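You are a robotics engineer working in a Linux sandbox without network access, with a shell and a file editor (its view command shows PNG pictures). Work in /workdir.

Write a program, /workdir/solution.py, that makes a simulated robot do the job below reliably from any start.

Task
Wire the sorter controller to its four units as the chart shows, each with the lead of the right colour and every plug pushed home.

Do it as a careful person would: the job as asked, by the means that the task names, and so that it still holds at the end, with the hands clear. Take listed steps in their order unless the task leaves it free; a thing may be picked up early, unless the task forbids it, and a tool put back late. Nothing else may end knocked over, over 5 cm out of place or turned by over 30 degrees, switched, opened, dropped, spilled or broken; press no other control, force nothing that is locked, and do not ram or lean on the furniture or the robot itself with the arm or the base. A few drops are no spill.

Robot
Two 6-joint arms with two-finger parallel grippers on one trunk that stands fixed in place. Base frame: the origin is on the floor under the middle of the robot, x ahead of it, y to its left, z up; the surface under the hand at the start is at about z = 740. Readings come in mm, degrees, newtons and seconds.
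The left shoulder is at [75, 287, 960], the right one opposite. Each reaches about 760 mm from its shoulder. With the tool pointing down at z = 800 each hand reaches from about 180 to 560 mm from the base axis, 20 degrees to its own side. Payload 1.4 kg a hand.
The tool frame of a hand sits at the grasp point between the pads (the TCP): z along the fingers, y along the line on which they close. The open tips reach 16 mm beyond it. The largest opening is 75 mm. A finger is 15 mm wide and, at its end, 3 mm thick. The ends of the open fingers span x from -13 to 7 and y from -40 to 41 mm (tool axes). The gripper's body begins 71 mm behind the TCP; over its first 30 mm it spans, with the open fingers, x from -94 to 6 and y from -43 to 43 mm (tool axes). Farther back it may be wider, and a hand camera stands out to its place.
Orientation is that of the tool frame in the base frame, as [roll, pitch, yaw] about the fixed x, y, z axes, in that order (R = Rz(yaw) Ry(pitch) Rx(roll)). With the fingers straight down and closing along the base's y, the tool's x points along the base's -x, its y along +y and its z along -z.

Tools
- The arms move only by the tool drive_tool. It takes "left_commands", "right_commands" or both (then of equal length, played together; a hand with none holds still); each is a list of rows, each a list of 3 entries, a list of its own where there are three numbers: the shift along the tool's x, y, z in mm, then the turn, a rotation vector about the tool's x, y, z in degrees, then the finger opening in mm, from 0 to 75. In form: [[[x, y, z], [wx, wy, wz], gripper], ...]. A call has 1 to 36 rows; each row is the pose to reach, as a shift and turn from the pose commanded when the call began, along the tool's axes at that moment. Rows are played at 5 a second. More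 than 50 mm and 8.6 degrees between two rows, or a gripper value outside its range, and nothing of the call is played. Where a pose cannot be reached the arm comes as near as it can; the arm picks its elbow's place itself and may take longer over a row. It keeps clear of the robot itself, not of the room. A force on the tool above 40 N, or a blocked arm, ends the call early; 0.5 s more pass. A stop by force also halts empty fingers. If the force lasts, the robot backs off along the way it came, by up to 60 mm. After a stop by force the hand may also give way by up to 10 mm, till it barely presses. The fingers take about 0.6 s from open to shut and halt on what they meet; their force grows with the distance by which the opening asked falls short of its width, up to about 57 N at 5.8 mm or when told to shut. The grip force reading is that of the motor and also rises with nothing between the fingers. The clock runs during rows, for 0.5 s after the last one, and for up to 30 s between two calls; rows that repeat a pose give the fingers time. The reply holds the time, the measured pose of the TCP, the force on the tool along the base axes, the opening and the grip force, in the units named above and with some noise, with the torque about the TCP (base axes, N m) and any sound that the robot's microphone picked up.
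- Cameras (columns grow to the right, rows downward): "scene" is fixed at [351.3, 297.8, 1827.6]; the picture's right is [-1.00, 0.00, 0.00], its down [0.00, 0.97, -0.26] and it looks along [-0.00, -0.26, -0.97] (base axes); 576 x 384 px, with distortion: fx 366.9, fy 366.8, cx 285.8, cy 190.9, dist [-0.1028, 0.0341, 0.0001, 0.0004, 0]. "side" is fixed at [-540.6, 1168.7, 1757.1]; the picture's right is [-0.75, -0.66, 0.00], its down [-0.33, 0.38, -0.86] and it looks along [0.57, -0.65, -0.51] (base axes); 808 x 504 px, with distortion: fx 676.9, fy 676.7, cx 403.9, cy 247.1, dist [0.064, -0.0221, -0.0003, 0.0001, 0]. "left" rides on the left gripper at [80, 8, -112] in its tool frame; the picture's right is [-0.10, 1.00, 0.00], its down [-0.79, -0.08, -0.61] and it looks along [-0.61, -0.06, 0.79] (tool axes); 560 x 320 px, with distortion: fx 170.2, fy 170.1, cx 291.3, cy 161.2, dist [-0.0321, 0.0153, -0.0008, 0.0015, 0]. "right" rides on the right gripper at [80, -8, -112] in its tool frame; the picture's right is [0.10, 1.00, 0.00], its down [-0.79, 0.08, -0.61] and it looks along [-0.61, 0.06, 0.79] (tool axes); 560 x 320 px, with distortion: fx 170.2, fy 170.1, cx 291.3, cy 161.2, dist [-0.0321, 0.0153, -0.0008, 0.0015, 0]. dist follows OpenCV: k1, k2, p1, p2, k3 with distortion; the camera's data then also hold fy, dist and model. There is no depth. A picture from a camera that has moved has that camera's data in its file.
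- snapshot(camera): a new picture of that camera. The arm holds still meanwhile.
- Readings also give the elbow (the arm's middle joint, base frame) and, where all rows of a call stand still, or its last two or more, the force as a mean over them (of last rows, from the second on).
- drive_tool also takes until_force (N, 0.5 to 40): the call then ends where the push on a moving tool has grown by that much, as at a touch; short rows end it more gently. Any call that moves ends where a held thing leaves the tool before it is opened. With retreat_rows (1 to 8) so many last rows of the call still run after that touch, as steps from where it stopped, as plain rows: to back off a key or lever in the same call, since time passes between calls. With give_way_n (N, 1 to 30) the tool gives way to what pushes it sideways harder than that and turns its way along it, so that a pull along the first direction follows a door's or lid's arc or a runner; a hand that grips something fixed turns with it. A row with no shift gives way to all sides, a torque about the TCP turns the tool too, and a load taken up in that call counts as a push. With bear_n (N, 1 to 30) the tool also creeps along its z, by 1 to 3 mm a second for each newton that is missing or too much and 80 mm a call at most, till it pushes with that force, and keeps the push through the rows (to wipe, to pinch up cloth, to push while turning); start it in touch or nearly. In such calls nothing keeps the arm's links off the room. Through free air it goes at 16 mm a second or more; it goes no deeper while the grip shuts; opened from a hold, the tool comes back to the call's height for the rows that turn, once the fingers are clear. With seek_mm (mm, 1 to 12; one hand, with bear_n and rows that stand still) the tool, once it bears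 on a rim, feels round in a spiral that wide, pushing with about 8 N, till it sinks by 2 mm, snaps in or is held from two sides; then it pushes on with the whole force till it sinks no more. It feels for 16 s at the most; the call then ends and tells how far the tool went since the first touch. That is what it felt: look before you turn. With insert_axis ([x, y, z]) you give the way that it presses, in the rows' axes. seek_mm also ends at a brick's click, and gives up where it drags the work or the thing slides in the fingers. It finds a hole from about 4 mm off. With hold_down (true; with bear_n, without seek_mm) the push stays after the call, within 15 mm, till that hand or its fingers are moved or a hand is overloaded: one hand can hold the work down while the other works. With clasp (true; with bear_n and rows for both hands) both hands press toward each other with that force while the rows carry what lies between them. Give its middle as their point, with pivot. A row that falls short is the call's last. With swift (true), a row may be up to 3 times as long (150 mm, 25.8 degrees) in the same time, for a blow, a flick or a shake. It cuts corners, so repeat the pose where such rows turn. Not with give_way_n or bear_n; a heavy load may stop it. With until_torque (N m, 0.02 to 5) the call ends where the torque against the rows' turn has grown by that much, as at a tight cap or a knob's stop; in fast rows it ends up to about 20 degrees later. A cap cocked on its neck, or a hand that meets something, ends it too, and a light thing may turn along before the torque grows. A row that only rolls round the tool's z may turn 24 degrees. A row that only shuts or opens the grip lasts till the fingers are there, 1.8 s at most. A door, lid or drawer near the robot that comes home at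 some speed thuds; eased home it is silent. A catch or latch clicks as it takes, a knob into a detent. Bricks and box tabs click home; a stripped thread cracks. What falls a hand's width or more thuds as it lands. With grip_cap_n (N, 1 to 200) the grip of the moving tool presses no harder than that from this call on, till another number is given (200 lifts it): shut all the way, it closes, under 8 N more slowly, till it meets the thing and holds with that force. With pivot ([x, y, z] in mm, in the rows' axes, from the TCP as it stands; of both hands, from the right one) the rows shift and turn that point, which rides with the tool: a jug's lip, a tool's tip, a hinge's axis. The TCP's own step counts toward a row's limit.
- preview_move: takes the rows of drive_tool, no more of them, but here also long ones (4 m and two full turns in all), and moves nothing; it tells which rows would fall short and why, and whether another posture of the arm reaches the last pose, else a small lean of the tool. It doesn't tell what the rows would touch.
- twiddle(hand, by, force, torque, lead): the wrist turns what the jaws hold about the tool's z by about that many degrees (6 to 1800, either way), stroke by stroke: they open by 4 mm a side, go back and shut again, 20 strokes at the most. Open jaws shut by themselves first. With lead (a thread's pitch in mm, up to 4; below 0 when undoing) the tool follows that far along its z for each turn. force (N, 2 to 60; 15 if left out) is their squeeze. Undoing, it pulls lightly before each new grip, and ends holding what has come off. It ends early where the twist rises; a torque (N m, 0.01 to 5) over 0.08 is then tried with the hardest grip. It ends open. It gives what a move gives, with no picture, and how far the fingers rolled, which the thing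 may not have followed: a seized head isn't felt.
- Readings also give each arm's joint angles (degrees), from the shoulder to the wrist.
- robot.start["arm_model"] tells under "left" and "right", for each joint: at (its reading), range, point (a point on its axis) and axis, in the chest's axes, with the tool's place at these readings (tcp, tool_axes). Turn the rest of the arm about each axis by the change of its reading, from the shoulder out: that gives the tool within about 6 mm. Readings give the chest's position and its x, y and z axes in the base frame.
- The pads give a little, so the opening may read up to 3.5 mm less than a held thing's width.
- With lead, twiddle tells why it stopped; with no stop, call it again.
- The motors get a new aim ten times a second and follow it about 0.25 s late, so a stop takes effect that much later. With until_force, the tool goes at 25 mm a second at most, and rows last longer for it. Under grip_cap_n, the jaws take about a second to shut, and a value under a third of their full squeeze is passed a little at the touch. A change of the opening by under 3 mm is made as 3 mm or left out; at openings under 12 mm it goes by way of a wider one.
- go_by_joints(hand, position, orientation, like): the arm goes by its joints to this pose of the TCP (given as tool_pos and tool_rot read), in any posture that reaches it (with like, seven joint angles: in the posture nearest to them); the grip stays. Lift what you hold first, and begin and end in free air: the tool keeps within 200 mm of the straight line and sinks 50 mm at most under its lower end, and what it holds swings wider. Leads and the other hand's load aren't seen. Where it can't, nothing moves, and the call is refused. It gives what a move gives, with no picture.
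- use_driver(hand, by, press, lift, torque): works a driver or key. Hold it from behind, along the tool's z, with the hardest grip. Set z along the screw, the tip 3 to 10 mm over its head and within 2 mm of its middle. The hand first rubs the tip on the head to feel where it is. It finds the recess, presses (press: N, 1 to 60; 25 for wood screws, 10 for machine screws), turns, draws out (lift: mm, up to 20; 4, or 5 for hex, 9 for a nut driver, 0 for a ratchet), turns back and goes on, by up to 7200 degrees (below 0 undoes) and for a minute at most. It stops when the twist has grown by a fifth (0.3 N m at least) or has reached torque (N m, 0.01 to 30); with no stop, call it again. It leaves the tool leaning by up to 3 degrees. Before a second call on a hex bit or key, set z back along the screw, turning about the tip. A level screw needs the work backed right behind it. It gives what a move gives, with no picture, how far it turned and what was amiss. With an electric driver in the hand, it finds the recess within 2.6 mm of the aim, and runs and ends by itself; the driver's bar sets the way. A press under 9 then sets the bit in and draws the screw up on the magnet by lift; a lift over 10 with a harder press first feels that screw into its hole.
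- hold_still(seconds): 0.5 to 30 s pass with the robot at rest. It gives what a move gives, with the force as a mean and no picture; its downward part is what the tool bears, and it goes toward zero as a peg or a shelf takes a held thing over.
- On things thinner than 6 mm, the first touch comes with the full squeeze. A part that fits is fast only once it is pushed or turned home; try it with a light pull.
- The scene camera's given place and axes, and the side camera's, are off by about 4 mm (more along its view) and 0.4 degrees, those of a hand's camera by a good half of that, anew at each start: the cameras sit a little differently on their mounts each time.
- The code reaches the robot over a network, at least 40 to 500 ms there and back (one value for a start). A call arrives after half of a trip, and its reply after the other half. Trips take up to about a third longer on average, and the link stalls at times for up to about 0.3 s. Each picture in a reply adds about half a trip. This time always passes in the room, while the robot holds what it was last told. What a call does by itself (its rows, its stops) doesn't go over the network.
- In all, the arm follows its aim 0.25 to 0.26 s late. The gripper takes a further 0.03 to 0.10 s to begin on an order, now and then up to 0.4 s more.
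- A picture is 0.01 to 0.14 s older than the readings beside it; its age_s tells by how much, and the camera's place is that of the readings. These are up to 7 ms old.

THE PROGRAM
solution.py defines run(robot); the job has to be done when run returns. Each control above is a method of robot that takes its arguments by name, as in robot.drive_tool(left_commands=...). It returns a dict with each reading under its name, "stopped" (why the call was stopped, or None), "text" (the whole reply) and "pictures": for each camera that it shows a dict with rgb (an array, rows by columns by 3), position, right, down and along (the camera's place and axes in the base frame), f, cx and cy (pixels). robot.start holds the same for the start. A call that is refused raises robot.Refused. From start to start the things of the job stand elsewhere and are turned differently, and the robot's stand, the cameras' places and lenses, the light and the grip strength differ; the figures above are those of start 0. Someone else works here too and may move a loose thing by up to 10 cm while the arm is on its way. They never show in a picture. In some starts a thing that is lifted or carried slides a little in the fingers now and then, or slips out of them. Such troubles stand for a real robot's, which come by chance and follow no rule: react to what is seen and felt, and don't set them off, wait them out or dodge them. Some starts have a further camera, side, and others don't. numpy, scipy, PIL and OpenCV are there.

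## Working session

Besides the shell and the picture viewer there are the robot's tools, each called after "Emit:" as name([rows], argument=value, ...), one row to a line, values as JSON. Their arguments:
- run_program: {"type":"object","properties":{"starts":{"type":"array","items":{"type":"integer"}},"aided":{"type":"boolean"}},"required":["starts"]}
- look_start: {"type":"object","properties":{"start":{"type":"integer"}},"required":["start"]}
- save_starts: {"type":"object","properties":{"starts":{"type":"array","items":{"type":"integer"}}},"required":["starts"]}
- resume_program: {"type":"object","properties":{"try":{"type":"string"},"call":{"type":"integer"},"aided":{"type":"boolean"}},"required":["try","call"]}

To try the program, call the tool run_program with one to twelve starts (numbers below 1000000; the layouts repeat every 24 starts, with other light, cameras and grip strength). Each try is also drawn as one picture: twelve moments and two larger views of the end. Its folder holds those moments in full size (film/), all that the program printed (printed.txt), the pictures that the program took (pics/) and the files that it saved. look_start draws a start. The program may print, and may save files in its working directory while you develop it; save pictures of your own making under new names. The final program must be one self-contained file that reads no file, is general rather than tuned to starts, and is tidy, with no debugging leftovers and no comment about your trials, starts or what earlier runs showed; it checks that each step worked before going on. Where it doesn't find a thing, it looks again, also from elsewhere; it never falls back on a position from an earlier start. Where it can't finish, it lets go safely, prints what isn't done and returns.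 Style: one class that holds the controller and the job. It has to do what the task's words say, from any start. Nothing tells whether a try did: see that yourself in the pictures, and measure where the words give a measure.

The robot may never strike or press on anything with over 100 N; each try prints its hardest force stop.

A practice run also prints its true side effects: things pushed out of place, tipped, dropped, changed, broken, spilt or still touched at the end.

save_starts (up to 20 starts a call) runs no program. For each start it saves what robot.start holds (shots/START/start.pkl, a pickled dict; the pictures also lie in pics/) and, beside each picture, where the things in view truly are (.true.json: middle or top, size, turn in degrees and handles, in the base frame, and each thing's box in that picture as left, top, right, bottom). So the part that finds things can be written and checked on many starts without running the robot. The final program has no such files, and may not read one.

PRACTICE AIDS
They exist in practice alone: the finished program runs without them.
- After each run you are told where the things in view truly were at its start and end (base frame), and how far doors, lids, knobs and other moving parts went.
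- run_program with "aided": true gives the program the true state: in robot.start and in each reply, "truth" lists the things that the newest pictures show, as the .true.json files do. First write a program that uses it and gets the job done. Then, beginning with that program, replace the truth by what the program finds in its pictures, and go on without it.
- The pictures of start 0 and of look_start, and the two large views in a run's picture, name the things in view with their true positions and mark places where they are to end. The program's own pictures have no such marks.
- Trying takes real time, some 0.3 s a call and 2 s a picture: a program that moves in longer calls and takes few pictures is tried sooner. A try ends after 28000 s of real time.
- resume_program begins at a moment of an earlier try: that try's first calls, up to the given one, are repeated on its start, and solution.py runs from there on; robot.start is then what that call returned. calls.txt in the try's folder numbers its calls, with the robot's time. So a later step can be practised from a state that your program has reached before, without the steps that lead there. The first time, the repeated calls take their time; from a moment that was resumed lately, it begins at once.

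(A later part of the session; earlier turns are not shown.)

```bash
cd /workdir && cat src/60_plan* src/70_find*
```

```text
    # ------------------------------------------------------------------ room and reach

    def socket_pose(self, socket, x=0.0, y=0.0, z=0.0):
        return self.pose((x, self.SOCKETS[socket] + y, self.SOCKET_Z + z))

    def hand_points(self, opening):
        """Points on the fingers, the gripper's body and the camera, in the tool frame."""
        shares = np.linspace(0, 0.5, 5)[:, None, None, None]
        finger = (self.FINGER[:, None] * shares + self.FINGER * (1 - shares)).reshape(-1, 3) + (0, opening / 2, 0)
        blocks = [self.grid(*np.linspace(low, high, 7).T) for low, high in self.HAND_BLOCKS]
        return np.vstack([finger, finger * (1, -1, 1), *blocks])

    @staticmethod
    def distance(points, solids):
        """How near the points come to any of the solids; below zero if inside."""
        return min(np.maximum(low - points, points - high).max(1).min() for low, high in solids)

    def clearance(self, pose, opening):
        """How far the hand keeps from the boxes, the seated plugs and the other things on the bench."""
        seated = [((-50, self.SOCKETS[socket] - 8, 30), (0, self.SOCKETS[socket] + 8, 45)) for socket in self.seated]
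        return self.distance(self.apply(pose, self.hand_points(opening)), [*self.row_solids(), *seated, *self.KEEP_OUT])

    def neighbours(self, plug):
        return [other for plugs in self.loose.values() for other in plugs if other is not plug]

    def elbow_room(self, pose, opening, plug):
        """How far the hand keeps from the loose plugs but this one."""
        points = self.apply(pose, self.hand_points(opening))
        solids = [self.body_solid(), ((-42, -4, -7), (12, 4, 4))]
        return min([50.0] + [self.distance(self.apply(np.linalg.inv(other.pose), points), solids)
                             for other in self.neighbours(plug)])

    def ease(self, hand, pose):
        """How easily a hand takes a pose; below zero if it is out of reach."""
        aim, limits = self.as_read(hand, pose), self.arms[hand].limits
        joints, miss = self.solve_joints(hand, aim)
        if miss > 1 or np.minimum(joints - limits[:, 0], limits[:, 1] - joints).min() < 5:
            return -50.0
        points = self.apply(aim, self.hand_points(0))
        margin = np.maximum(points[:, 0] - self.ROBOT_FRONT[0], points[:, 2] - self.ROBOT_FRONT[1]).min()
        return min(joints[2] - 35, 3 * (168 - joints[2]), 100.0 if margin > 0 else margin)

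    def best_hand(self, *poses):
        """The hand that takes all the poses most easily, and how easily; the one at work is preferred."""
        eases = {hand: min(self.ease(hand, pose) for pose in poses) for hand in self.HANDS}
        hand = max(eases, key=lambda hand: eases[hand] + 12 * (eases[hand] > 12 and not self.arms[hand].parked))
        return hand, eases[hand]

    def seat_pose(self, socket):
        """The tool's pose with a plug pushed home."""
        return self.hand_pose(self.apply(self.socket_pose(socket), self.GRIP))

    def new_grasp(self, **choices):
        """A way to take a plug: the plain one, but for the given choices."""
        return SimpleNamespace(**{"hand": None, "tilt": self.TILT, "slant": 1, "opening": 30, "aside": 0, "roll": 0, **choices})

    def grasp_pose(self, pose, grasp, back=0.0, up=0.0):
        """The tool's pose at the grip on a plug in that pose, or so far back and up from it."""
        yaw, pitch, _ = self.angles(pose)
        x, y, z = self.apply(pose, self.GRIP)
        lowest = 0.5 + grasp.opening / 2 * abs(np.sin(np.radians(grasp.roll)))
        tip = self.apply(self.pose((x, y, max(z, lowest)), yaw), (-back * grasp.slant, grasp.aside, up))
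        return self.hand_pose(tip, yaw, grasp.tilt + np.clip(pitch, -14, 5), grasp.roll)

    def grasp_path(self, pose, grasp):
        return [self.grasp_pose(pose, grasp, back, up) for back, up in (*self.APPROACH, (0, 0))]

    def plan_grasp(self, plug, socket):
        """The hand, its stance and its opening for a plug, or None if the fingers cannot get at it."""
        for tilt, slant in self.STANCES:
            grasp = self.new_grasp(tilt=tilt, slant=slant)
            if self.fit_fingers(plug, grasp):
                path = self.grasp_path(plug.pose, grasp)
                for poses in ([path[0], path[3], self.seat_pose(socket)], path[::3]):
                    grasp.hand, ease = self.best_hand(*poses)
                    if min(ease, self.ease(grasp.hand, path[1])) >= 0:
                        return grasp
        return None

    def fit_fingers(self, plug, grasp):
        """Sets a grasp's opening, shift and roll to suit the room round a plug; tells whether any do."""
        for rolls in ((0,), (-12, 12)):
            options = []
            for grasp.roll in rolls:
                for grasp.opening, grasp.aside in ((34, 0), (30, 0), (30, 2), (30, -2), (26, 0), (26, 2), (26, -2)):
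                    path = self.grasp_path(plug.pose, grasp)[1:]
                    if all(self.clearance(pose, grasp.opening) > 4 for pose in path[::-1]):
                        room = min(self.elbow_room(path[-1], grasp.opening, plug), grasp.opening / 2 - 8 - abs(grasp.aside))
                        options.append((room, grasp.opening, grasp.aside, grasp.roll))
            if options and max(options)[0] > 1.5:
                _, grasp.opening, grasp.aside, grasp.roll = max(options)
                return True
        return False

    def suits(self, hand, grip, socket):
        """Whether the hand can push a plug home as it holds it."""
        pose = self.socket_pose(socket) @ np.linalg.inv(grip)
        low = self.apply(pose, self.hand_points(15))[:, 2].min()
        log(self.robot.n, "   suits", f1((self.clearance(pose, 15), low, self.ease(hand, pose))))  # dbg
        return self.holds_plug(hand) and self.clearance(pose, 15) > 2 and low > 20 and self.ease(hand, pose) > -5

    # ------------------------------------------------------------------ order of work

    def colour_of(self, socket):
        return next(colour for colour, sockets in self.CHART.items() if socket in sockets)

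    def empty_sockets(self, colour):
        return [socket for socket in self.CHART[colour] if socket not in self.seated]

    def plug_for(self, socket):
        """The loose plug that belongs in a socket, as it was last seen, or None."""
        colour = self.colour_of(socket)
        plugs, (inner, outer) = self.loose[colour], self.CHART[colour]
        side = np.sign(self.SOCKETS[outer])
        plugs = sorted(plugs, key=lambda plug: side * plug.pose[1, 3])
        if len(plugs) == 1 and len(self.empty_sockets(colour)) == 2:
            return plugs[0] if (side * plugs[0].pose[1, 3] > 215) == (socket == outer) else None
        return plugs[0 if socket == inner else -1] if plugs else None

    def lane_gap(self, socket, pose):
        """How far the grip on a plug in that pose is from the lead that hangs from a socket."""
        x, y, _ = self.apply(pose, self.GRIP)
        return np.hypot(min(x + 85, 0), y - self.SOCKETS[socket])

    def covers(self, socket, pose):
        """From 0 to 1, how much the lead from a socket would be in the way of a plug in that pose."""
        return np.clip((44 - self.lane_gap(socket, pose)) / 24, 0, 1)

    def crossed(self, view, plug):
        """The share of a plug's length that other leads lie across."""
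        top = self.grid(np.arange(-26, 19, 2.0), (-5, 0, 5), [8])
        top[top[:, 0] > 4, 2] = 4
        return self.sample(view.others[plug.colour], self.pixels(view, self.apply(plug.pose, top))).mean()

    def free_spot(self, plug, socket, hand, tilt):
        """A clear place for a plug that the hand reaches at that tilt, and from which it can go to its socket."""
        def cost(spot):
            x, y = spot[:2, 3]
            crowd = sum(max(0, 55 - np.hypot((x - other.pose[0, 3]) / 2, y - other.pose[1, 3]))
                        for other in self.neighbours(plug))
            lanes = sum(self.covers(other, spot) * (5 if other in self.seated else 1) for other in self.SOCKETS if other != socket)
            stretch = sum(max(0, abs(y - self.SOCKETS[other]) - 320) for other in self.CHART[plug.colour]
                          if other != socket and other in self.seated)
            ways = 0.15 * abs(y - self.SOCKETS[socket]) + 0.6 * abs(y - plug.pose[1, 3])
            return 6 * crowd + 200 * lanes + 3 * stretch + ways - x

        spots = sorted((self.pose((x, y, 7)) for x, y in self.grid((-45, -65, -85), np.arange(-430, 431, 5.0))), key=cost)
        for spot in spots[:120]:
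            tip = self.apply(spot, self.GRIP)
            reached = all(self.ease(hand, self.hand_pose(tip + (0, 0, up), 0, tilt)) > 0 for up in (0, self.CARRY_HEIGHT))
            if reached and self.best_hand(self.hand_pose(tip), self.seat_pose(socket))[1] > 0:
                return spot
        return spots[0]

    def cost(self, socket):
        """What speaks against filling a socket next.

        The controller's ends come first, for they lie close together and the other ends would
        shove them into each other; if it can be helped, no lead is hung or drawn over a loose plug.
        """
        plug, cost = self.plug_for(socket), 2.0 * self.failures[socket]
        if plug is None:
            return cost - 3
        inner, outer = self.CHART[plug.colour]
        if socket == outer:
            cost += 3 * (inner not in self.seated) + 4 * any(ends[0] not in self.seated for ends in self.CHART.values())
        low, high = sorted((plug.pose[1, 3], self.SOCKETS[socket]))
        for other in self.neighbours(plug):
            cost += 3 * self.covers(socket, other.pose) + 1.2 * (low < other.pose[1, 3] < high)
        cost += 10 * self.crossed(plug.view, plug) + 30 * (self.waits_for.get(socket) in self.open_sockets())
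        cost -= np.interp(plug.pose[0, 3], (-140, -90), (0.7, 0)) + 12 * self.stranded(plug) * (self.failures[socket] < 2)
        return cost + 0.4 * self.arms[self.HANDS[int(self.SOCKETS[socket] < 0)]].parked

    def stranded(self, plug):
        """Whether a plug lies at the bench's edge or deep among the boxes, where later leads would cut it off."""
        x, y = plug.pose[:2, 3]
        return bool(x < -152 or x > (12 if abs(y) < 352 else 70))

    def open_sockets(self):
        return [socket for socket in self.SOCKETS
                if socket not in self.seated and self.failures[socket] < self.MOST_FAILURES]

    def in_lane(self, socket):
        """The other sockets whose loose plugs lie where this one's lead would hang."""
        plugs = {other: self.plug_for(other) for other in self.open_sockets() if other != socket}
        return [other for other, plug in plugs.items()
                if plug is not None and self.covers(socket, plug.pose) > 0.5 and self.shifts[other] < 3]

    def next_step(self):
        """The socket whose plug is next, and whether that goes in or only out of the way."""
        socket = min(self.open_sockets(), key=self.cost)
        plug = self.plug_for(socket)
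        if plug is None:
            return socket, True
        urgent = self.stranded(plug)
        if self.in_lane(socket) and not urgent:
            socket, urgent = self.in_lane(socket)[0], True
        inner = self.CHART[self.colour_of(socket)][0]
        early = urgent and socket != inner and inner in self.open_sockets() and self.shifts[socket] < 3
        return socket, not (early or self.in_lane(socket))
    # ------------------------------------------------------------------ searching

    def view_pose(self, x, y):
        """A pose from which the hand's camera has a good view of a place on the bench."""
        return self.hand_pose((np.clip(x - 85, -175, -45), np.clip(y, -430, 430), self.FREE_HEIGHT),
                              0, np.interp(x, (-170, -70), (18, 30)))

    def view_from(self, pose, hand=None):
        """Looks from a pose and notes the plugs that lie in view."""
        hand = hand or self.best_hand(pose)[0]
        self.travel(hand, pose, 75.0)
        view = self.look(hand)
        if view.placed:
            self.note_loose(view)
        log(self.robot.n, "view", hand, f1(self.tip(hand)), "%.2f" % view.match.agree, *["%s%s%.1f(%d,%d,%d,%d)" % (c[0], "*" * (p.view is view), p.score, *p.pose[:2, 3], *self.angles(p.pose)[:2]) for c in self.CHART for p in self.loose[c]])  # dbg
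        return view

    def note_loose(self, view):
        """Brings the list of loose plugs up to date; what a far view shows counts for less."""
        for colour, known in self.loose.items():
            wanted, fresh = len(self.empty_sockets(colour)), []
            for plug in self.find_plugs(view, colour) if wanted else ():
                if self.in_plain_view(view, plug.pose):
                    fresh.append(plug)
                elif all(self.apart(plug, other) > 35 for other in known):
                    plug.score -= 0.2
                    fresh.append(plug)
            for plug in known:
                plug.score -= 0.3 * self.in_plain_view(view, plug.pose)
            plugs = []
            for plug in sorted(fresh + known, key=lambda plug: -plug.score - 0.3 * (plug.view is view)):
                if plug.score > 1.2 and all(self.apart(plug, other) > (24 if plug.view is other.view else 110)
                                            for other in plugs):
                    plugs.append(plug)
            self.loose[colour] = plugs[:wanted]

    def in_plain_view(self, view, pose):
        """Whether a plug in that pose would show whole, near and away from the picture's rim."""
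        ends = self.apply(pose, [(5, 0, 5), (-14, 0, 5), (-45, 0, 5)])
        seen = self.apply(np.linalg.inv(view.pose), ends[1])
        return bool(np.linalg.norm(seen) < 350 and self.unit(seen)[2] > 0.68
                    and self.sample(view.free, self.pixels(view, ends)).min() > 0.9)

    def locate(self, socket):
        """The plug for a socket, just seen from near by; it is searched for if it is not where it was."""
        plug = self.plug_for(socket)
        expected = plug.pose[:2, 3] if plug else (-40, np.clip(1.6 * self.SOCKETS[socket], -400, 400))
        places, visited = sorted(self.SEARCH, key=lambda place: np.hypot(*np.subtract(place, expected)))[:10], []
        while places and len(visited) < 16:
            if plug is not None and not self.among(plug.pose[:2, 3], visited):
                places = [plug.pose[:2, 3], plug.pose[:2, 3] + (85, 0)] + places
            visited.append(places.pop(0))
            pose, grasp = self.view_pose(*visited[-1]), plug and self.plan_grasp(plug, socket)
            view = self.view_from(pose, grasp.hand if grasp and self.ease(grasp.hand, pose) > 0 else None)
            plug = self.plug_for(socket)
            if plug is not None and plug.view is view and self.among(plug.pose[:2, 3], visited):
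                return plug
        return None

    @staticmethod
    def among(place, places):
        return any(np.hypot(*np.subtract(place, other)) < 60 for other in places)

    def follow_plug(self, view, plug):
        """Updates a plug's pose from a close picture; tells whether it still seems to lie there.

        A picture from close behind tells the heading and the side well, but not the distance.
        """
        seen = [other for other in self.find_plugs(view, plug.colour, plug.pose[:2, 3], 45) if other.score > 1.4]
        fits = [self.refine(view, other.pose) for other in [plug] + seen[:1]]
        pose, agree = max(fits, key=lambda fit: fit[1] + 0.06 * (fit is fits[0]))
        log(self.robot.n, "   follow", "%.2f" % view.match.agree, *[f1(p[:3, 3]) + f1(self.angles(p)) + "%.2f" % a for p, a in fits], *["%.2f" % o.score for o in seen])  # dbg
        if agree < 0.67:
            tilted, better = max((self.refine(view, pose) for pose in self.attitudes(plug)),
                                 key=lambda fit: fit[1] + self.refine(plug.view, fit[0])[1])
            if better > max(0.7, agree + 0.15) and abs(self.angles(np.linalg.inv(plug.pose) @ tilted)[0]) > 12:
                log(self.robot.n, "   tilted", f1(tilted[:3, 3]), f1(self.angles(tilted)), "%.2f" % better)  # dbg
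                plug.pose = tilted
                return True
        if agree > 0.68 or (seen and self.apart(seen[0], plug) > 6):
            pose = pose if agree > 0.68 else seen[0].pose
            step = np.linalg.inv(plug.pose) @ pose
            (along, aside, _), turn = self.apply(step, (-14, 0, 0)) + (14, 0, 0), self.angles(step)[0]
            lies_still = abs(along) < 15 and abs(aside) < 6 and abs(turn) < 12
            plug.pose = plug.pose @ self.pose((-14, aside, 0), turn) @ self.pose((14, 0, 0)) if lies_still else pose
        return bool(seen) or agree > (0.3 if plug.colour == "white" else 0.5)

    def inspect(self, y):
        """Looks down on the sockets round that place and notes how far their plugs stand out."""
        pose = self.hand_pose((-50, y, self.FREE_HEIGHT), 0, 22)
        hand = self.best_hand(pose)[0]
        self.travel(hand, pose, 75.0)
        view = self.look(hand)
        if not view.placed:
            return
        for socket in [socket for socket, place in self.SOCKETS.items() if abs(place - y) < 100]:
            pose, agree, share = self.measure_seat(view, socket)
            if socket in self.seated or agree > 0.45: log(self.robot.n, "   seat", socket, "%.1f %.2f %.2f row %.2f" % (-pose[0, 3], agree, share, view.match.agree))  # dbg
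            if share < -0.5 or (share < 0.3 and agree < 0.42):
                self.seated.pop(socket, None)
            elif agree > (0.55 if socket in self.seated else 0.68):
                self.seated[socket] = -pose[0, 3]
            if self.seated.get(socket, np.inf) > 3.5:
                self.latched.discard(socket)
        self.note_loose(view)

    def measure_seat(self, view, socket):
        """The pose of a socket's plug, how well its edges agree, and from -1 to 1 whether its colour shows."""
        prior = np.diag([0.005, 0.015, 0.03, 2, 0.5, 0.3]) ** 2
        fits = [self.fit(view, self.plug_edges, np.linalg.inv(view.pose) @ self.socket_pose(socket, -gap), prior, (2, 1.5))
                for gap in (0, 3, 6, 9)]
        found = max(fits, key=lambda fit: fit.agree + 0.03 * (fit is fits[0]))
        top = self.project(view, self.apply(found.pose, self.grid((-22, -14, -6), (-4, 0, 4), [7])))
        signs = self.evidence(view, self.colour_of(socket), (0, 0))[..., 0]
        return view.pose @ found.pose, found.agree, self.sample(signs, top).mean()

    def trace(self, plug):
        """The course of a plug's lead in the picture that showed it: x, y, heading and how well it shows."""
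        view, step = plug.view, 6.0
        signs = np.where((view.unblocked > 0) & (view.boxes == 0), view.colours[plug.colour], 0.25)
        signs = cv2.GaussianBlur(np.float32(signs), (0, 0), 0.7)
        starts = self.grid(np.arange(-6, 7, 2.0), np.radians(np.arange(-20, 21, 10.0)))
        places = self.apply(plug.pose, [(-40, aside, 0) for aside in starts[:, 0]])[:, :2]
        paths = np.c_[places, np.radians(self.angles(plug.pose)[0]) + starts[:, 1], np.zeros(len(starts))][:, None]
        scores, bends = np.zeros(len(paths)), np.radians([-18, -9, -3, 3, 9, 18])
        for number in range(26):
            paths, scores = np.repeat(paths, len(bends), 0), (scores[:, None] - 2 * bends ** 2).ravel()
            heading = paths[:, -1, 2] + np.resize(bends, len(paths))
            places = paths[:, -1, :2] - step * np.c_[np.cos(heading), np.sin(heading)]
            shown = self.sample(signs, self.pixels(view, np.c_[places, np.full(len(places), max(2.5, 6.0 - number))]))
            paths = np.concatenate([paths, np.c_[places, heading, shown][:, None]], axis=1)
            order = np.argsort(-(scores + shown))
            distinct = np.unique(np.round(paths[order, -1, :3] / (1.5, 1.5, 0.15)), axis=0, return_index=True)[1]
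            kept = order[np.sort(distinct)[:80]]
            paths, scores = paths[kept], (scores + shown)[kept]
        course = paths[0, 1:]
        course[:, 2] = np.degrees(np.convolve(np.pad(course[:, 2], 1, "edge"), np.ones(3) / 3, "valid"))
        return course
```

```bash
cd /workdir && cat src/80_job*
```

```text
    # ------------------------------------------------------------------ handling plugs

    def holds_plug(self, hand):
        return 11.0 < self.reading[hand + "_width"] < 17.5

    def let_go(self, hand, opening=28.0):
        """Opens the fingers and draws the hand back and up."""
        self.set_fingers(hand, opening, grip_cap_n=200)
        x = self.tip(hand)[0]
        self.move(hand, self.pose((-4 if x > -120 else 4, 0, 22)) @ self.tool(hand), *self.way_up(hand), step=16)

    def hover(self, hand, pose, opening):
        """Takes the empty hand to a pose in free air; one that was parked gets its bearings there."""
        was_parked = self.arms[hand].parked
        self.travel(hand, pose, opening)
        if was_parked:
            self.look(hand)

    def pick(self, plug, grasp):
        """Takes a plug from the bench; gives its pose in the tool frame, or None."""
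        hand = grasp.hand
        self.hover(hand, self.grasp_path(plug.pose, grasp)[0], grasp.opening)
        for station, step in ((1, 24), (2, 8)):
            self.move(hand, self.grasp_path(plug.pose, grasp)[station], step=step)
            if not self.follow_plug(self.look(hand), plug) or not self.fit_fingers(plug, grasp):
                return None
            self.arms[hand].opening = grasp.opening
        if not self.close_on(plug.pose, grasp):
            return None
        view = self.look(hand)
        grip = np.linalg.inv(self.tool(hand)) @ plug.pose
        squared = self.pose(self.apply(grip, (-19, 0, 0)) * (1, 0, 1)) @ np.diag([-1.0, 1, -1, 1])
        pitch = np.degrees(np.arctan2(-grip[2, 0], -grip[0, 0]))
        return self.measure_grip(view, squared @ self.pose(pitch=pitch) @ self.pose((19, 0, 0)), ())

    def close_on(self, pose, grasp):
        """Goes the last of the way to a plug and shuts the fingers; tells whether they hold it."""
        hand = grasp.hand
        for _ in range(3):
            self.move(hand, self.grasp_pose(pose, grasp), step=4.5)
            self.look(hand)
            miss = self.apply(np.linalg.inv(pose), self.tip(hand)) - self.GRIP
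            touches = self.reading[hand + "_wrist_force"][2] > 6
            log(self.robot.n, "   miss", f1(miss), self.reading[hand + "_wrist_force"])  # dbg
            if abs(miss[0]) < 3.5 and abs(miss[1] - grasp.aside) < 4 and (miss[2] < 2.5 or touches):
                break
        if touches:
            self.move(hand, self.tool(hand))
        if miss[2] < 6.5:
            self.set_fingers(hand, 0.0, grip_cap_n=200)
            log(self.robot.n, "   shut", self.reading[hand + "_width"], self.reading[hand + "_grasp_force"])  # dbg
        if not self.holds_plug(hand):
            self.let_go(hand, grasp.opening)
        return self.holds_plug(hand)

    def measure_grip(self, view, grip, slips=((0, 2.5), (0, -2.5), (-12, 0), (-6, 0), (6, 0), (12, -1), (18, -2))):
        """Where the held plug sits in the tool frame; it may have slipped from its grip by a pitch and a rise."""
        def fitted(start, spread):
            found = self.fit(view, self.plug_edges, np.linalg.inv(view.on_tool) @ start, np.diag(spread) ** 2,
                             (2.5, 2, 1.5), np.ones_like(view.free))
            return view.on_tool @ found.pose, found.agree

        def merit(fit):
            slip = np.linalg.inv(grip) @ fit[0]
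            odds = 0.03 * abs(self.angles(slip)[1]) + 0.05 * abs(slip[2, 3]) + 0.5 * max(0, slip[2, 3] - 2)
            return np.log(self.cross_edges(view, fit[0]) + 0.025).sum() + fit[1] - odds

        fits = [fitted(grip @ self.pose((0, y, 0)), (0.01, 0.01, 0.01, 0.3, 1.2, 0.5)) for y in (0, -2.2, 2.2)]
        best = max(fits, key=lambda fit: fit[1] + 0.05 * (fit is fits[0]))
        grip = grip @ self.pose((0, (np.linalg.inv(grip) @ best[0])[1, 3], 0))
        fits = [fitted(grip, (0.01, 0.035, 0.01, 1.0, 0.7, 1.2))]
        fits += [fitted(grip @ self.pose((0, 0, rise), 0, pitch), (0.01, 0.06, 0.01, 0.7, 0.7, 1.2)) for pitch, rise in slips]
        found, agree = max(fits, key=lambda fit: merit(fit) + 0.25 * (fit is fits[0]))
        D = np.linalg.inv(grip) @ found; log(self.robot.n, "   grip", f1(D[:3, 3]), f1(self.angles(D)), "%.2f" % agree, "tip", f1(self.apply(np.linalg.inv(found), self.FINGERTIP)), "row %.2f" % view.match.agree); self.robot.note("grip", view.pose @ np.linalg.inv(view.on_tool) @ found)  # dbg
        return found if agree > 0.5 else grip

    def cross_edges(self, view, grip):
        """The contrast at the three edges of a held plug that tell its pitch."""
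        contrasts = []
        for x, z, across in ((-0.4, 6.6, (1, 3, 5)), (-27.6, 6.6, (4, 5, 6)), (-27.6, -6.6, (4, 5, 6))):
            edge = self.grid([x], np.sort(np.outer((-1, 1), across), None), [z])
            pixels = self.project(view, self.apply(np.linalg.inv(view.on_tool) @ grip, edge))
            normal = 0.8 * self.unit(pixels[-1] - pixels[0])[::-1] * (-1, 1)
            sides = [self.sample(view.tone, pixels + way * normal, cv2.INTER_CUBIC) for way in (1, -1)]
            contrasts.append(np.linalg.norm(np.mean(sides[0] - sides[1], axis=0)))
        return np.array(contrasts)

    def draw_out(self, hand, grip):
        """The pose, nose down and as far back as can be, in which a held plug is out from under a lead."""
        pose = self.tool(hand) @ grip
        nose, (yaw, pitch, _) = self.apply(pose, (13, 0, 2)), self.angles(pose)
        for back in (45, 35, 25, 15, 0):
            pose = self.pose(nose, yaw) @ self.pose((-back, 0, 0), 0, min(pitch, -16)) @ self.pose((-13, 0, 0))
            tool = pose @ np.linalg.inv(grip)
            if self.ease(hand, tool) > -5 and self.clearance(tool, 15) > 4:
                return [pose]
        return []

    def carry(self, hand, grip, place, crossed=False):
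        """Takes the held plug over the others to a pose; a crossed one is first drawn out from under the lead."""
        stations = [self.tool(hand) @ grip] + (self.draw_out(hand, grip) if crossed else [])
        x, y, z = stations[-1][:3, 3]
        back = min(x - 12, -55) if x > -100 else x + 6
        height = self.CARRY_HEIGHT if abs(y - place[1, 3]) > 15 else max(place[2, 3], 30) + 5
        stations.append(self.pose((back - x, 0, max(0, 30 - z))) @ stations[-1])
        stations.append(self.pose((0, 0, height - stations[-1][2, 3])) @ stations[-1])
        stations.append(self.pose((min(0, -65 - place[0, 3]), 0, height - place[2, 3])) @ place)
        self.move(hand, *[station @ np.linalg.inv(grip) for station in (*stations[1:], place)], step=18)
        return self.holds_plug(hand)

    def put_down(self, hand, grip, plug, socket, crossed=False):
        """Lays the held plug on a clear place, to be taken afresh."""
        tilt = np.degrees(np.arctan2(grip[2, 0], -grip[2, 2]))
        low_tilt = np.clip(tilt, 20, 42)
        spot = self.free_spot(plug, socket, hand, low_tilt) @ self.pose(pitch=low_tilt - tilt)
        lowest = np.vstack([self.grid(*zip(*self.body_solid())), self.apply(np.linalg.inv(grip), self.FINGERTIP)])
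        spot[2, 3] += 1 - self.apply(spot, lowest)[:, 2].min()
        log(self.robot.n, "put down", f1(spot[:3, 3]), round(tilt))  # dbg
        if self.carry(hand, grip, self.pose((0, 0, 14)) @ spot, crossed):
            self.look(hand)
            self.move(hand, spot @ np.linalg.inv(grip), step=6)
        self.release(hand, grip, plug)

    def release(self, hand, grip, plug):
        """Lets go, and expects the plug on the bench below the hand."""
        plug.pose = self.pose((*(self.tool(hand) @ grip)[:2, 3], 7))
        self.let_go(hand, 30.0)

    def plan_pinch(self, plug):
        """A way to pinch a plug's lead: the hand, its pose and opening and the length up to the plug; or None."""
        view, course, options = plug.view, self.trace(plug), []
        shown = np.convolve(course[:, 3], np.ones(5) / 5, "same")
        for number, (x, y, heading, _) in enumerate(course):
            around = self.apply(self.pose((x, y, 3), heading), self.grid(np.arange(-12, 13, 3.0), np.arange(-20, 21, 2.0), [0]))
            crowd = self.sample(view.others[plug.colour], self.pixels(view, around)).mean()
            cost = 4 * number + 1500 * crowd + 100 * (1 - shown[number])
            if number > 2 and shown[number] > 0.35 and crowd < 0.1 and x > -205:
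                options += [(cost + abs(skew) + 1.5 * abs(roll) + abs(tilt - 25), number, skew, tilt, roll)
                            for skew in (0, -20, 20, -35, 35) for roll in (0, -14, 14, -26, 26) for tilt in (25, 5, 40)]
        for _, number, skew, tilt, roll in sorted(options):
            x, y, heading, _ = course[number]
            pose, opening = self.hand_pose((x, y, 0), heading + skew, tilt, roll), 28 - abs(roll) / 3
            rooms = (self.clearance(self.pose((0, 0, up)) @ pose, opening) for up in (0, 30, 60))
            if all(room > 5 for room in rooms) and self.elbow_room(pose, opening, None) > 3:
                hand, ease = self.best_hand(pose)
                if ease > 0:
                    log(self.robot.n, "haul", hand, number, f1(course[number]), skew, tilt, roll)  # dbg
                    return SimpleNamespace(hand=hand, pose=pose, opening=opening, length=46 + 6 * number)
        log(self.robot.n, "no haul", f1(shown))  # dbg
        return None

    def haul(self, plug, socket):
        """Draws a plug that the fingers cannot get at to a clear place by its lead."""
        pinch = self.plan_pinch(plug)
        if pinch is None:
            return False
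        hand, spot = pinch.hand, self.free_spot(plug, socket, pinch.hand, 25)
        self.hover(hand, self.pose((0, 0, self.FREE_HEIGHT)) @ pinch.pose, pinch.opening)
        for up, step in ((25, 16), (-2, 6)):
            self.move(hand, self.pose((0, 0, up)) @ pinch.pose, step=step)
            self.look(hand)
        if self.tip(hand)[2] > 0.5:
            self.move(hand, self.pose((0, 0, -4)) @ pinch.pose, step=6)
        self.set_fingers(hand, 0.0, grip_cap_n=20)
        log(self.robot.n, "   pinch", self.reading[hand + "_width"], f1(self.tip(hand)))  # dbg
        pinched = self.holds_lead(hand, plug.colour)
        if pinched:
            back = min(pinch.length, spot[0, 3] + 175)
            aside = np.sqrt(pinch.length ** 2 - back ** 2) * np.sign(self.tip(hand)[1] - plug.pose[1, 3])
            end = self.hand_pose((spot[0, 3] - back, spot[1, 3] + aside, 10), 0, 12)
            self.move(hand, self.pose((-15, 0, 10)) @ pinch.pose, end, step=12)
            plug.pose = spot
        self.let_go(hand, pinch.opening)
        return pinched

    def holds_lead(self, hand, colour):
        """Whether the shut fingers hold a single lead, and no lead of another colour runs out of them."""
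        view, tool = self.look(hand), self.tool(hand)
        ahead = self.pose((*self.tip(hand)[:2], 2.5), np.degrees(np.arctan2(-tool[0, 1], tool[1, 1])))
        pixels = self.pixels(view, self.apply(ahead, self.grid((5, 8, 11), np.arange(-3, 3.1, 1.0), [0])))
        shares = {other: self.sample(view.colours[other], pixels).mean() for other in self.CHART}
        log(self.robot.n, "   pinched", {c: round(float(v), 2) for c, v in shares.items()})  # dbg
        return 0.8 < self.reading[hand + "_width"] < 4.8 and max(shares.values()) <= max(shares[colour], 0.15)

    # ------------------------------------------------------------------ plugging in

    def pin_place(self, hand, pin, socket):
        """Where the pin's end is, from the middle of the socket's mouth."""
        return (np.linalg.inv(self.socket_pose(socket)) @ self.tool(hand) @ pin)[:3, 3]

    def press_pin(self, hand, pin, socket, places, pushes, pitches=0.0):
        poses = [self.socket_pose(socket, *place) @ self.pose(pitch=pitch) @ np.linalg.inv(pin)
                 for place, pitch in zip(places, np.broadcast_to(pitches, len(places)))]
        return self.press(hand, poses, pushes, pin[:3, 3])

    def feel_for_socket(self, hand, pin, socket, height, side):
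        """Rubs the pin to and fro over the box's face toward a height; tells whether the socket caught it."""
        x, y, z = self.pin_place(hand, pin, socket)
        sweep = side * np.r_[8 * np.sin(np.arange(1, 18) * np.pi / 4), 11, 13, 13]
        heights = np.interp(np.arange(len(sweep)), (1, 14), (z, height))
        self.press_pin(hand, pin, socket, np.c_[np.full(len(sweep), x), sweep, heights], np.full(len(sweep), 2.5))
        log(self.robot.n, "   feel", height, f1((x, y, z)), f1(self.pin_place(hand, pin, socket)))  # dbg
        return abs(self.pin_place(hand, pin, socket)[1]) < 3.8

    def push(self, hand, pin, socket, force, rock=0.0):
        """One straight push, or pull, that rises to a force and falls off again; tells whether nothing stopped it.

        At the full force the plug may be rocked up and down by some degrees, which frees it if it binds.
        """
        rocking = rock * np.sin(np.arange(1, 16) * np.pi / 8) if rock else np.zeros(0)
        shares = np.r_[0.15, 0.45, 0.75, 1, np.ones(len(rocking)), 1, 0.65, 0.3, 0.1]
        places = self.pin_place(hand, pin, socket) + np.outer(np.minimum(1.4 * np.arange(len(shares)), 4), (np.sign(force), 0, 0))
        went_on = self.press_pin(hand, pin, socket, places, shares * force, np.pad(rocking, 4))
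        log(self.robot.n, "   push", force, rock, f1(self.pin_place(hand, pin, socket)), self.heard)  # dbg
        return went_on

    def push_home(self, hand, pin, socket, entered=False):
        """Pushes a plug in, harder and then rocking it, until it snaps; tells whether it has entered its socket."""
        start = self.pin_place(hand, pin, socket)[0]
        self.heard.discard("snap")
        for force, rock in ((22, 0), (27, 0), (27, 6), (27, -10)):
            if not self.push(hand, pin, socket, force, rock):
                self.push(hand, pin, socket, 16)
            if "snap" in self.heard:
                self.latched.add(socket)
            entered = entered or socket in self.latched or self.pin_place(hand, pin, socket)[0] > start + 1.8
            if socket in self.latched or not entered:
                break
        return entered

    def leave_seated(self, hand, pin, socket):
        """Takes the push off a plug, lets go and looks how it sits."""
        self.press(hand, [self.tool(hand)] * 2, (0, 0), pin[:3, 3])
        self.let_go(hand)
        self.seated[socket] = 0.0 if socket in self.latched else self.seated.get(socket, 3.0)
        self.inspect(self.SOCKETS[socket] + (40 if hand == "left" else -40))

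    def insert(self, hand, grip, socket):
        """Brings the held plug into its socket; gives its pin's pose in the tool frame, or None."""
        for _ in range(2):
            grip[:] = self.measure_grip(self.look(hand), grip)
            pin = grip @ self.pose((self.PIN[self.colour_of(socket)], 0, 0))
            if not self.suits(hand, grip, socket):
                return None
            self.move(hand, self.socket_pose(socket, -7) @ np.linalg.inv(pin), step=7)
            trim = (self.pin_place(hand, pin, socket) - (-7, 0, 0)) * 0.6
            self.look(hand)
            self.move(hand, self.socket_pose(socket, *(-trim + (1, 0, 0))) @ np.linalg.inv(pin), step=2.5)
            log(self.robot.n, "   trim", f1(trim))  # dbg
            for number, height in enumerate((0, 2.5, -2.5, 5, -5)):
                if self.feel_for_socket(hand, pin, socket, height, (-1) ** number) and self.push_home(hand, pin, socket):
                    return pin
                if not self.holds_plug(hand) or self.arms[hand].adrift:
                    break
            self.draw_back(hand, grip, socket)
        return None

    def draw_back(self, hand, grip, socket):
        """Draws the held plug straight back from its socket."""
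        places = (self.socket_pose(socket, self.STAND_OFF[0]), self.socket_pose(socket, *self.STAND_OFF))
        self.move(hand, *[place @ np.linalg.inv(grip) for place in places], step=7)
        if self.arms[hand].adrift:
            self.resync(hand)

    def take_seated(self, socket):
        """Grips the plug in a socket; gives the hand and the plug's pose in the tool frame, or None for that."""
        pose = self.socket_pose(socket, -max(0.0, self.seated[socket]))
        grasp = self.new_grasp(hand=self.best_hand(self.seat_pose(socket))[0])
        self.hover(grasp.hand, self.grasp_pose(pose, grasp, 25, 80), grasp.opening)
        self.move(grasp.hand, self.grasp_pose(pose, grasp, 8, 20), step=16)
        self.look(grasp.hand)
        return grasp.hand, np.linalg.inv(self.tool(grasp.hand)) @ pose if self.close_on(pose, grasp) else None

    def push_again(self, socket):
        """Pushes home a plug that stands out of its socket."""
        log(self.robot.n, "== push again", socket, self.reading["t"])  # dbg
        hand, grip = self.take_seated(socket)
        if grip is None:
            self.inspect(self.SOCKETS[socket])
            return
        pin = grip @ self.pose((self.PIN[self.colour_of(socket)], 0, 0))
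        self.push_home(hand, pin, socket, entered=True)
        self.leave_seated(hand, pin, socket)

    def unplug(self, socket):
        """Takes a plug out again and lays it aside."""
        log(self.robot.n, "== unplug", socket, self.reading["t"])  # dbg
        hand, grip = self.take_seated(socket)
        if grip is not None:
            pin = grip @ self.pose((self.PIN[self.colour_of(socket)], 0, 0))
            for force in (14, 21, 28):
                if not self.push(hand, pin, socket, -force) or self.pin_place(hand, pin, socket)[0] < -4:
                    break
            self.draw_back(hand, grip, socket)
            plug = SimpleNamespace(colour=self.colour_of(socket), pose=self.tool(hand) @ grip)
            if self.holds_plug(hand) and plug.pose[0, 3] < -20:
                self.put_down(hand, grip, plug, socket)
            else:
                self.let_go(hand)
        self.heard.discard("pop")
        self.latched.discard(socket)
        self.inspect(self.SOCKETS[socket])

    # ------------------------------------------------------------------ the job

    def rescue(self, socket, plug):
        """Gets at a plug that cannot be taken, by its lead or by unplugging the one above; tells whether that helped."""
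        self.misses[socket] = 0
        self.rescues[socket] += 1
        above = min(self.seated, key=lambda other: self.lane_gap(other, plug.pose), default=None)
        if self.rescues[socket] % 2 == 0 and above and self.lane_gap(above, plug.pose) < 45:
            self.waits_for[above] = socket
            self.unplug(above)
            return above not in self.seated and self.rescues[socket] < 5
        return self.haul(plug, socket) and self.rescues[socket] < 3

    def handle(self, socket, plug, plug_in):
        """One try at bringing a plug into its socket, or out of the way; tells whether the job got further."""
        log(self.robot.n, "== connect" if plug_in else "== shift", socket, self.reading["t"])  # dbg
        grasp = self.plan_grasp(plug, socket)
        if grasp is None or self.misses[socket] >= 3:
            return self.rescue(socket, plug)
        log(self.robot.n, "pick", vars(grasp), "%.2f" % self.crossed(plug.view, plug))  # dbg
        hand, crossed, grip = grasp.hand, self.crossed(plug.view, plug) > 0.05, self.pick(plug, grasp)
        if grip is None:
            self.misses[socket] += 1
            return False
        if not (plug_in and self.suits(hand, grip, socket)):
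            self.put_down(hand, grip, plug, socket, crossed)
            return not plug_in or grasp.tilt < 30
        arrived = self.carry(hand, grip, self.socket_pose(socket, *self.STAND_OFF), crossed)
        pin = self.insert(hand, grip, socket) if arrived else None
        if pin is not None:
            self.loose[plug.colour] = [other for other in self.loose[plug.colour] if other is not plug]
            self.leave_seated(hand, pin, socket)
        elif self.holds_plug(hand):
            plug.pose = self.socket_pose(socket)
            self.put_down(hand, grip, plug, socket)
        else:
            self.release(hand, grip, plug)
        return socket in self.seated

    def fill_next(self):
        """Looks at the plug that is next, and handles the one that is next after that look."""
        planned = self.next_step()[0]
        socket, plug_in, plug = planned, True, self.locate(planned)
        if plug is not None:
            socket, plug_in = self.next_step()
            plug = plug if socket == planned else self.locate(socket)
        self.shifts[socket] += not plug_in
        if plug is None:
            self.failures[socket] += 3
            self.inspect(self.SOCKETS[socket])
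        elif not self.handle(socket, plug, plug_in):
            self.failures[socket] += 1

    def inspect_row(self):
        self.heard.discard("pop")
        for y in sorted((240, 0, -240), reverse=self.arms["right"].parked):
            self.inspect(y)

    def proud(self):
        """The sockets, worth another push, whose plugs stand out or were not heard to snap."""
        return [socket for socket, gap in self.seated.items()
                if self.pushes[socket] < (5 if gap > self.HOME else 0 if socket in self.latched else 2)]

    def find_bench(self):
        """Finds the row of boxes and looks along it at the leads; tells whether it was found."""
        for camera in [camera for camera in ("scene", "side", "scene") if camera in self.robot.start["pictures"]]:
            row, score = self.find_row(camera)
            log(self.robot.n, "row", camera, f1(row[:3, 3]), "%.2f" % score)  # dbg
            if score > 0.8:
                self.row = row
                views = [self.view_from(self.view_pose(-90, y), self.HANDS[y < 0]) for y in (370, 100, -100, -370)]
                if any(view.placed for view in views):
                    return True
            for hand in self.HANDS:
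                self.park(hand)
        return False

    def fill_sockets(self):
        """Works until a look along the whole row shows every plug home, or nothing is left to try."""
        inspected = False
        for _ in range(self.MOST_STEPS):
            proud = self.proud()
            if "pop" in self.heard or not (proud or self.open_sockets() or inspected):
                self.inspect_row()
                inspected = True
                continue
            if proud:
                self.pushes[proud[0]] += 1
                stuck = self.pushes[proud[0]] == 3 and proud[0] not in self.latched
                (self.unplug if stuck else self.push_again)(proud[0])
            elif self.open_sockets():
                self.fill_next()
            else:
                return
            inspected = False

    def wire(self):
        try:
            if self.find_bench():
                self.fill_sockets()
            for hand in self.HANDS:
                self.park(hand)
        except self.robot.Refused as refusal:
            print("A move was refused:", refusal)
            for hand in self.HANDS:
                self.let_go(hand)
        undone = [socket for socket in self.SOCKETS if self.seated.get(socket, np.inf) > self.HOME]
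        print("Not plugged home: " + ", ".join(undone) if undone else "All eight plugs are home.")
        log("END", self.reading["t"], undone, self.failures, self.shifts)  # dbg
```

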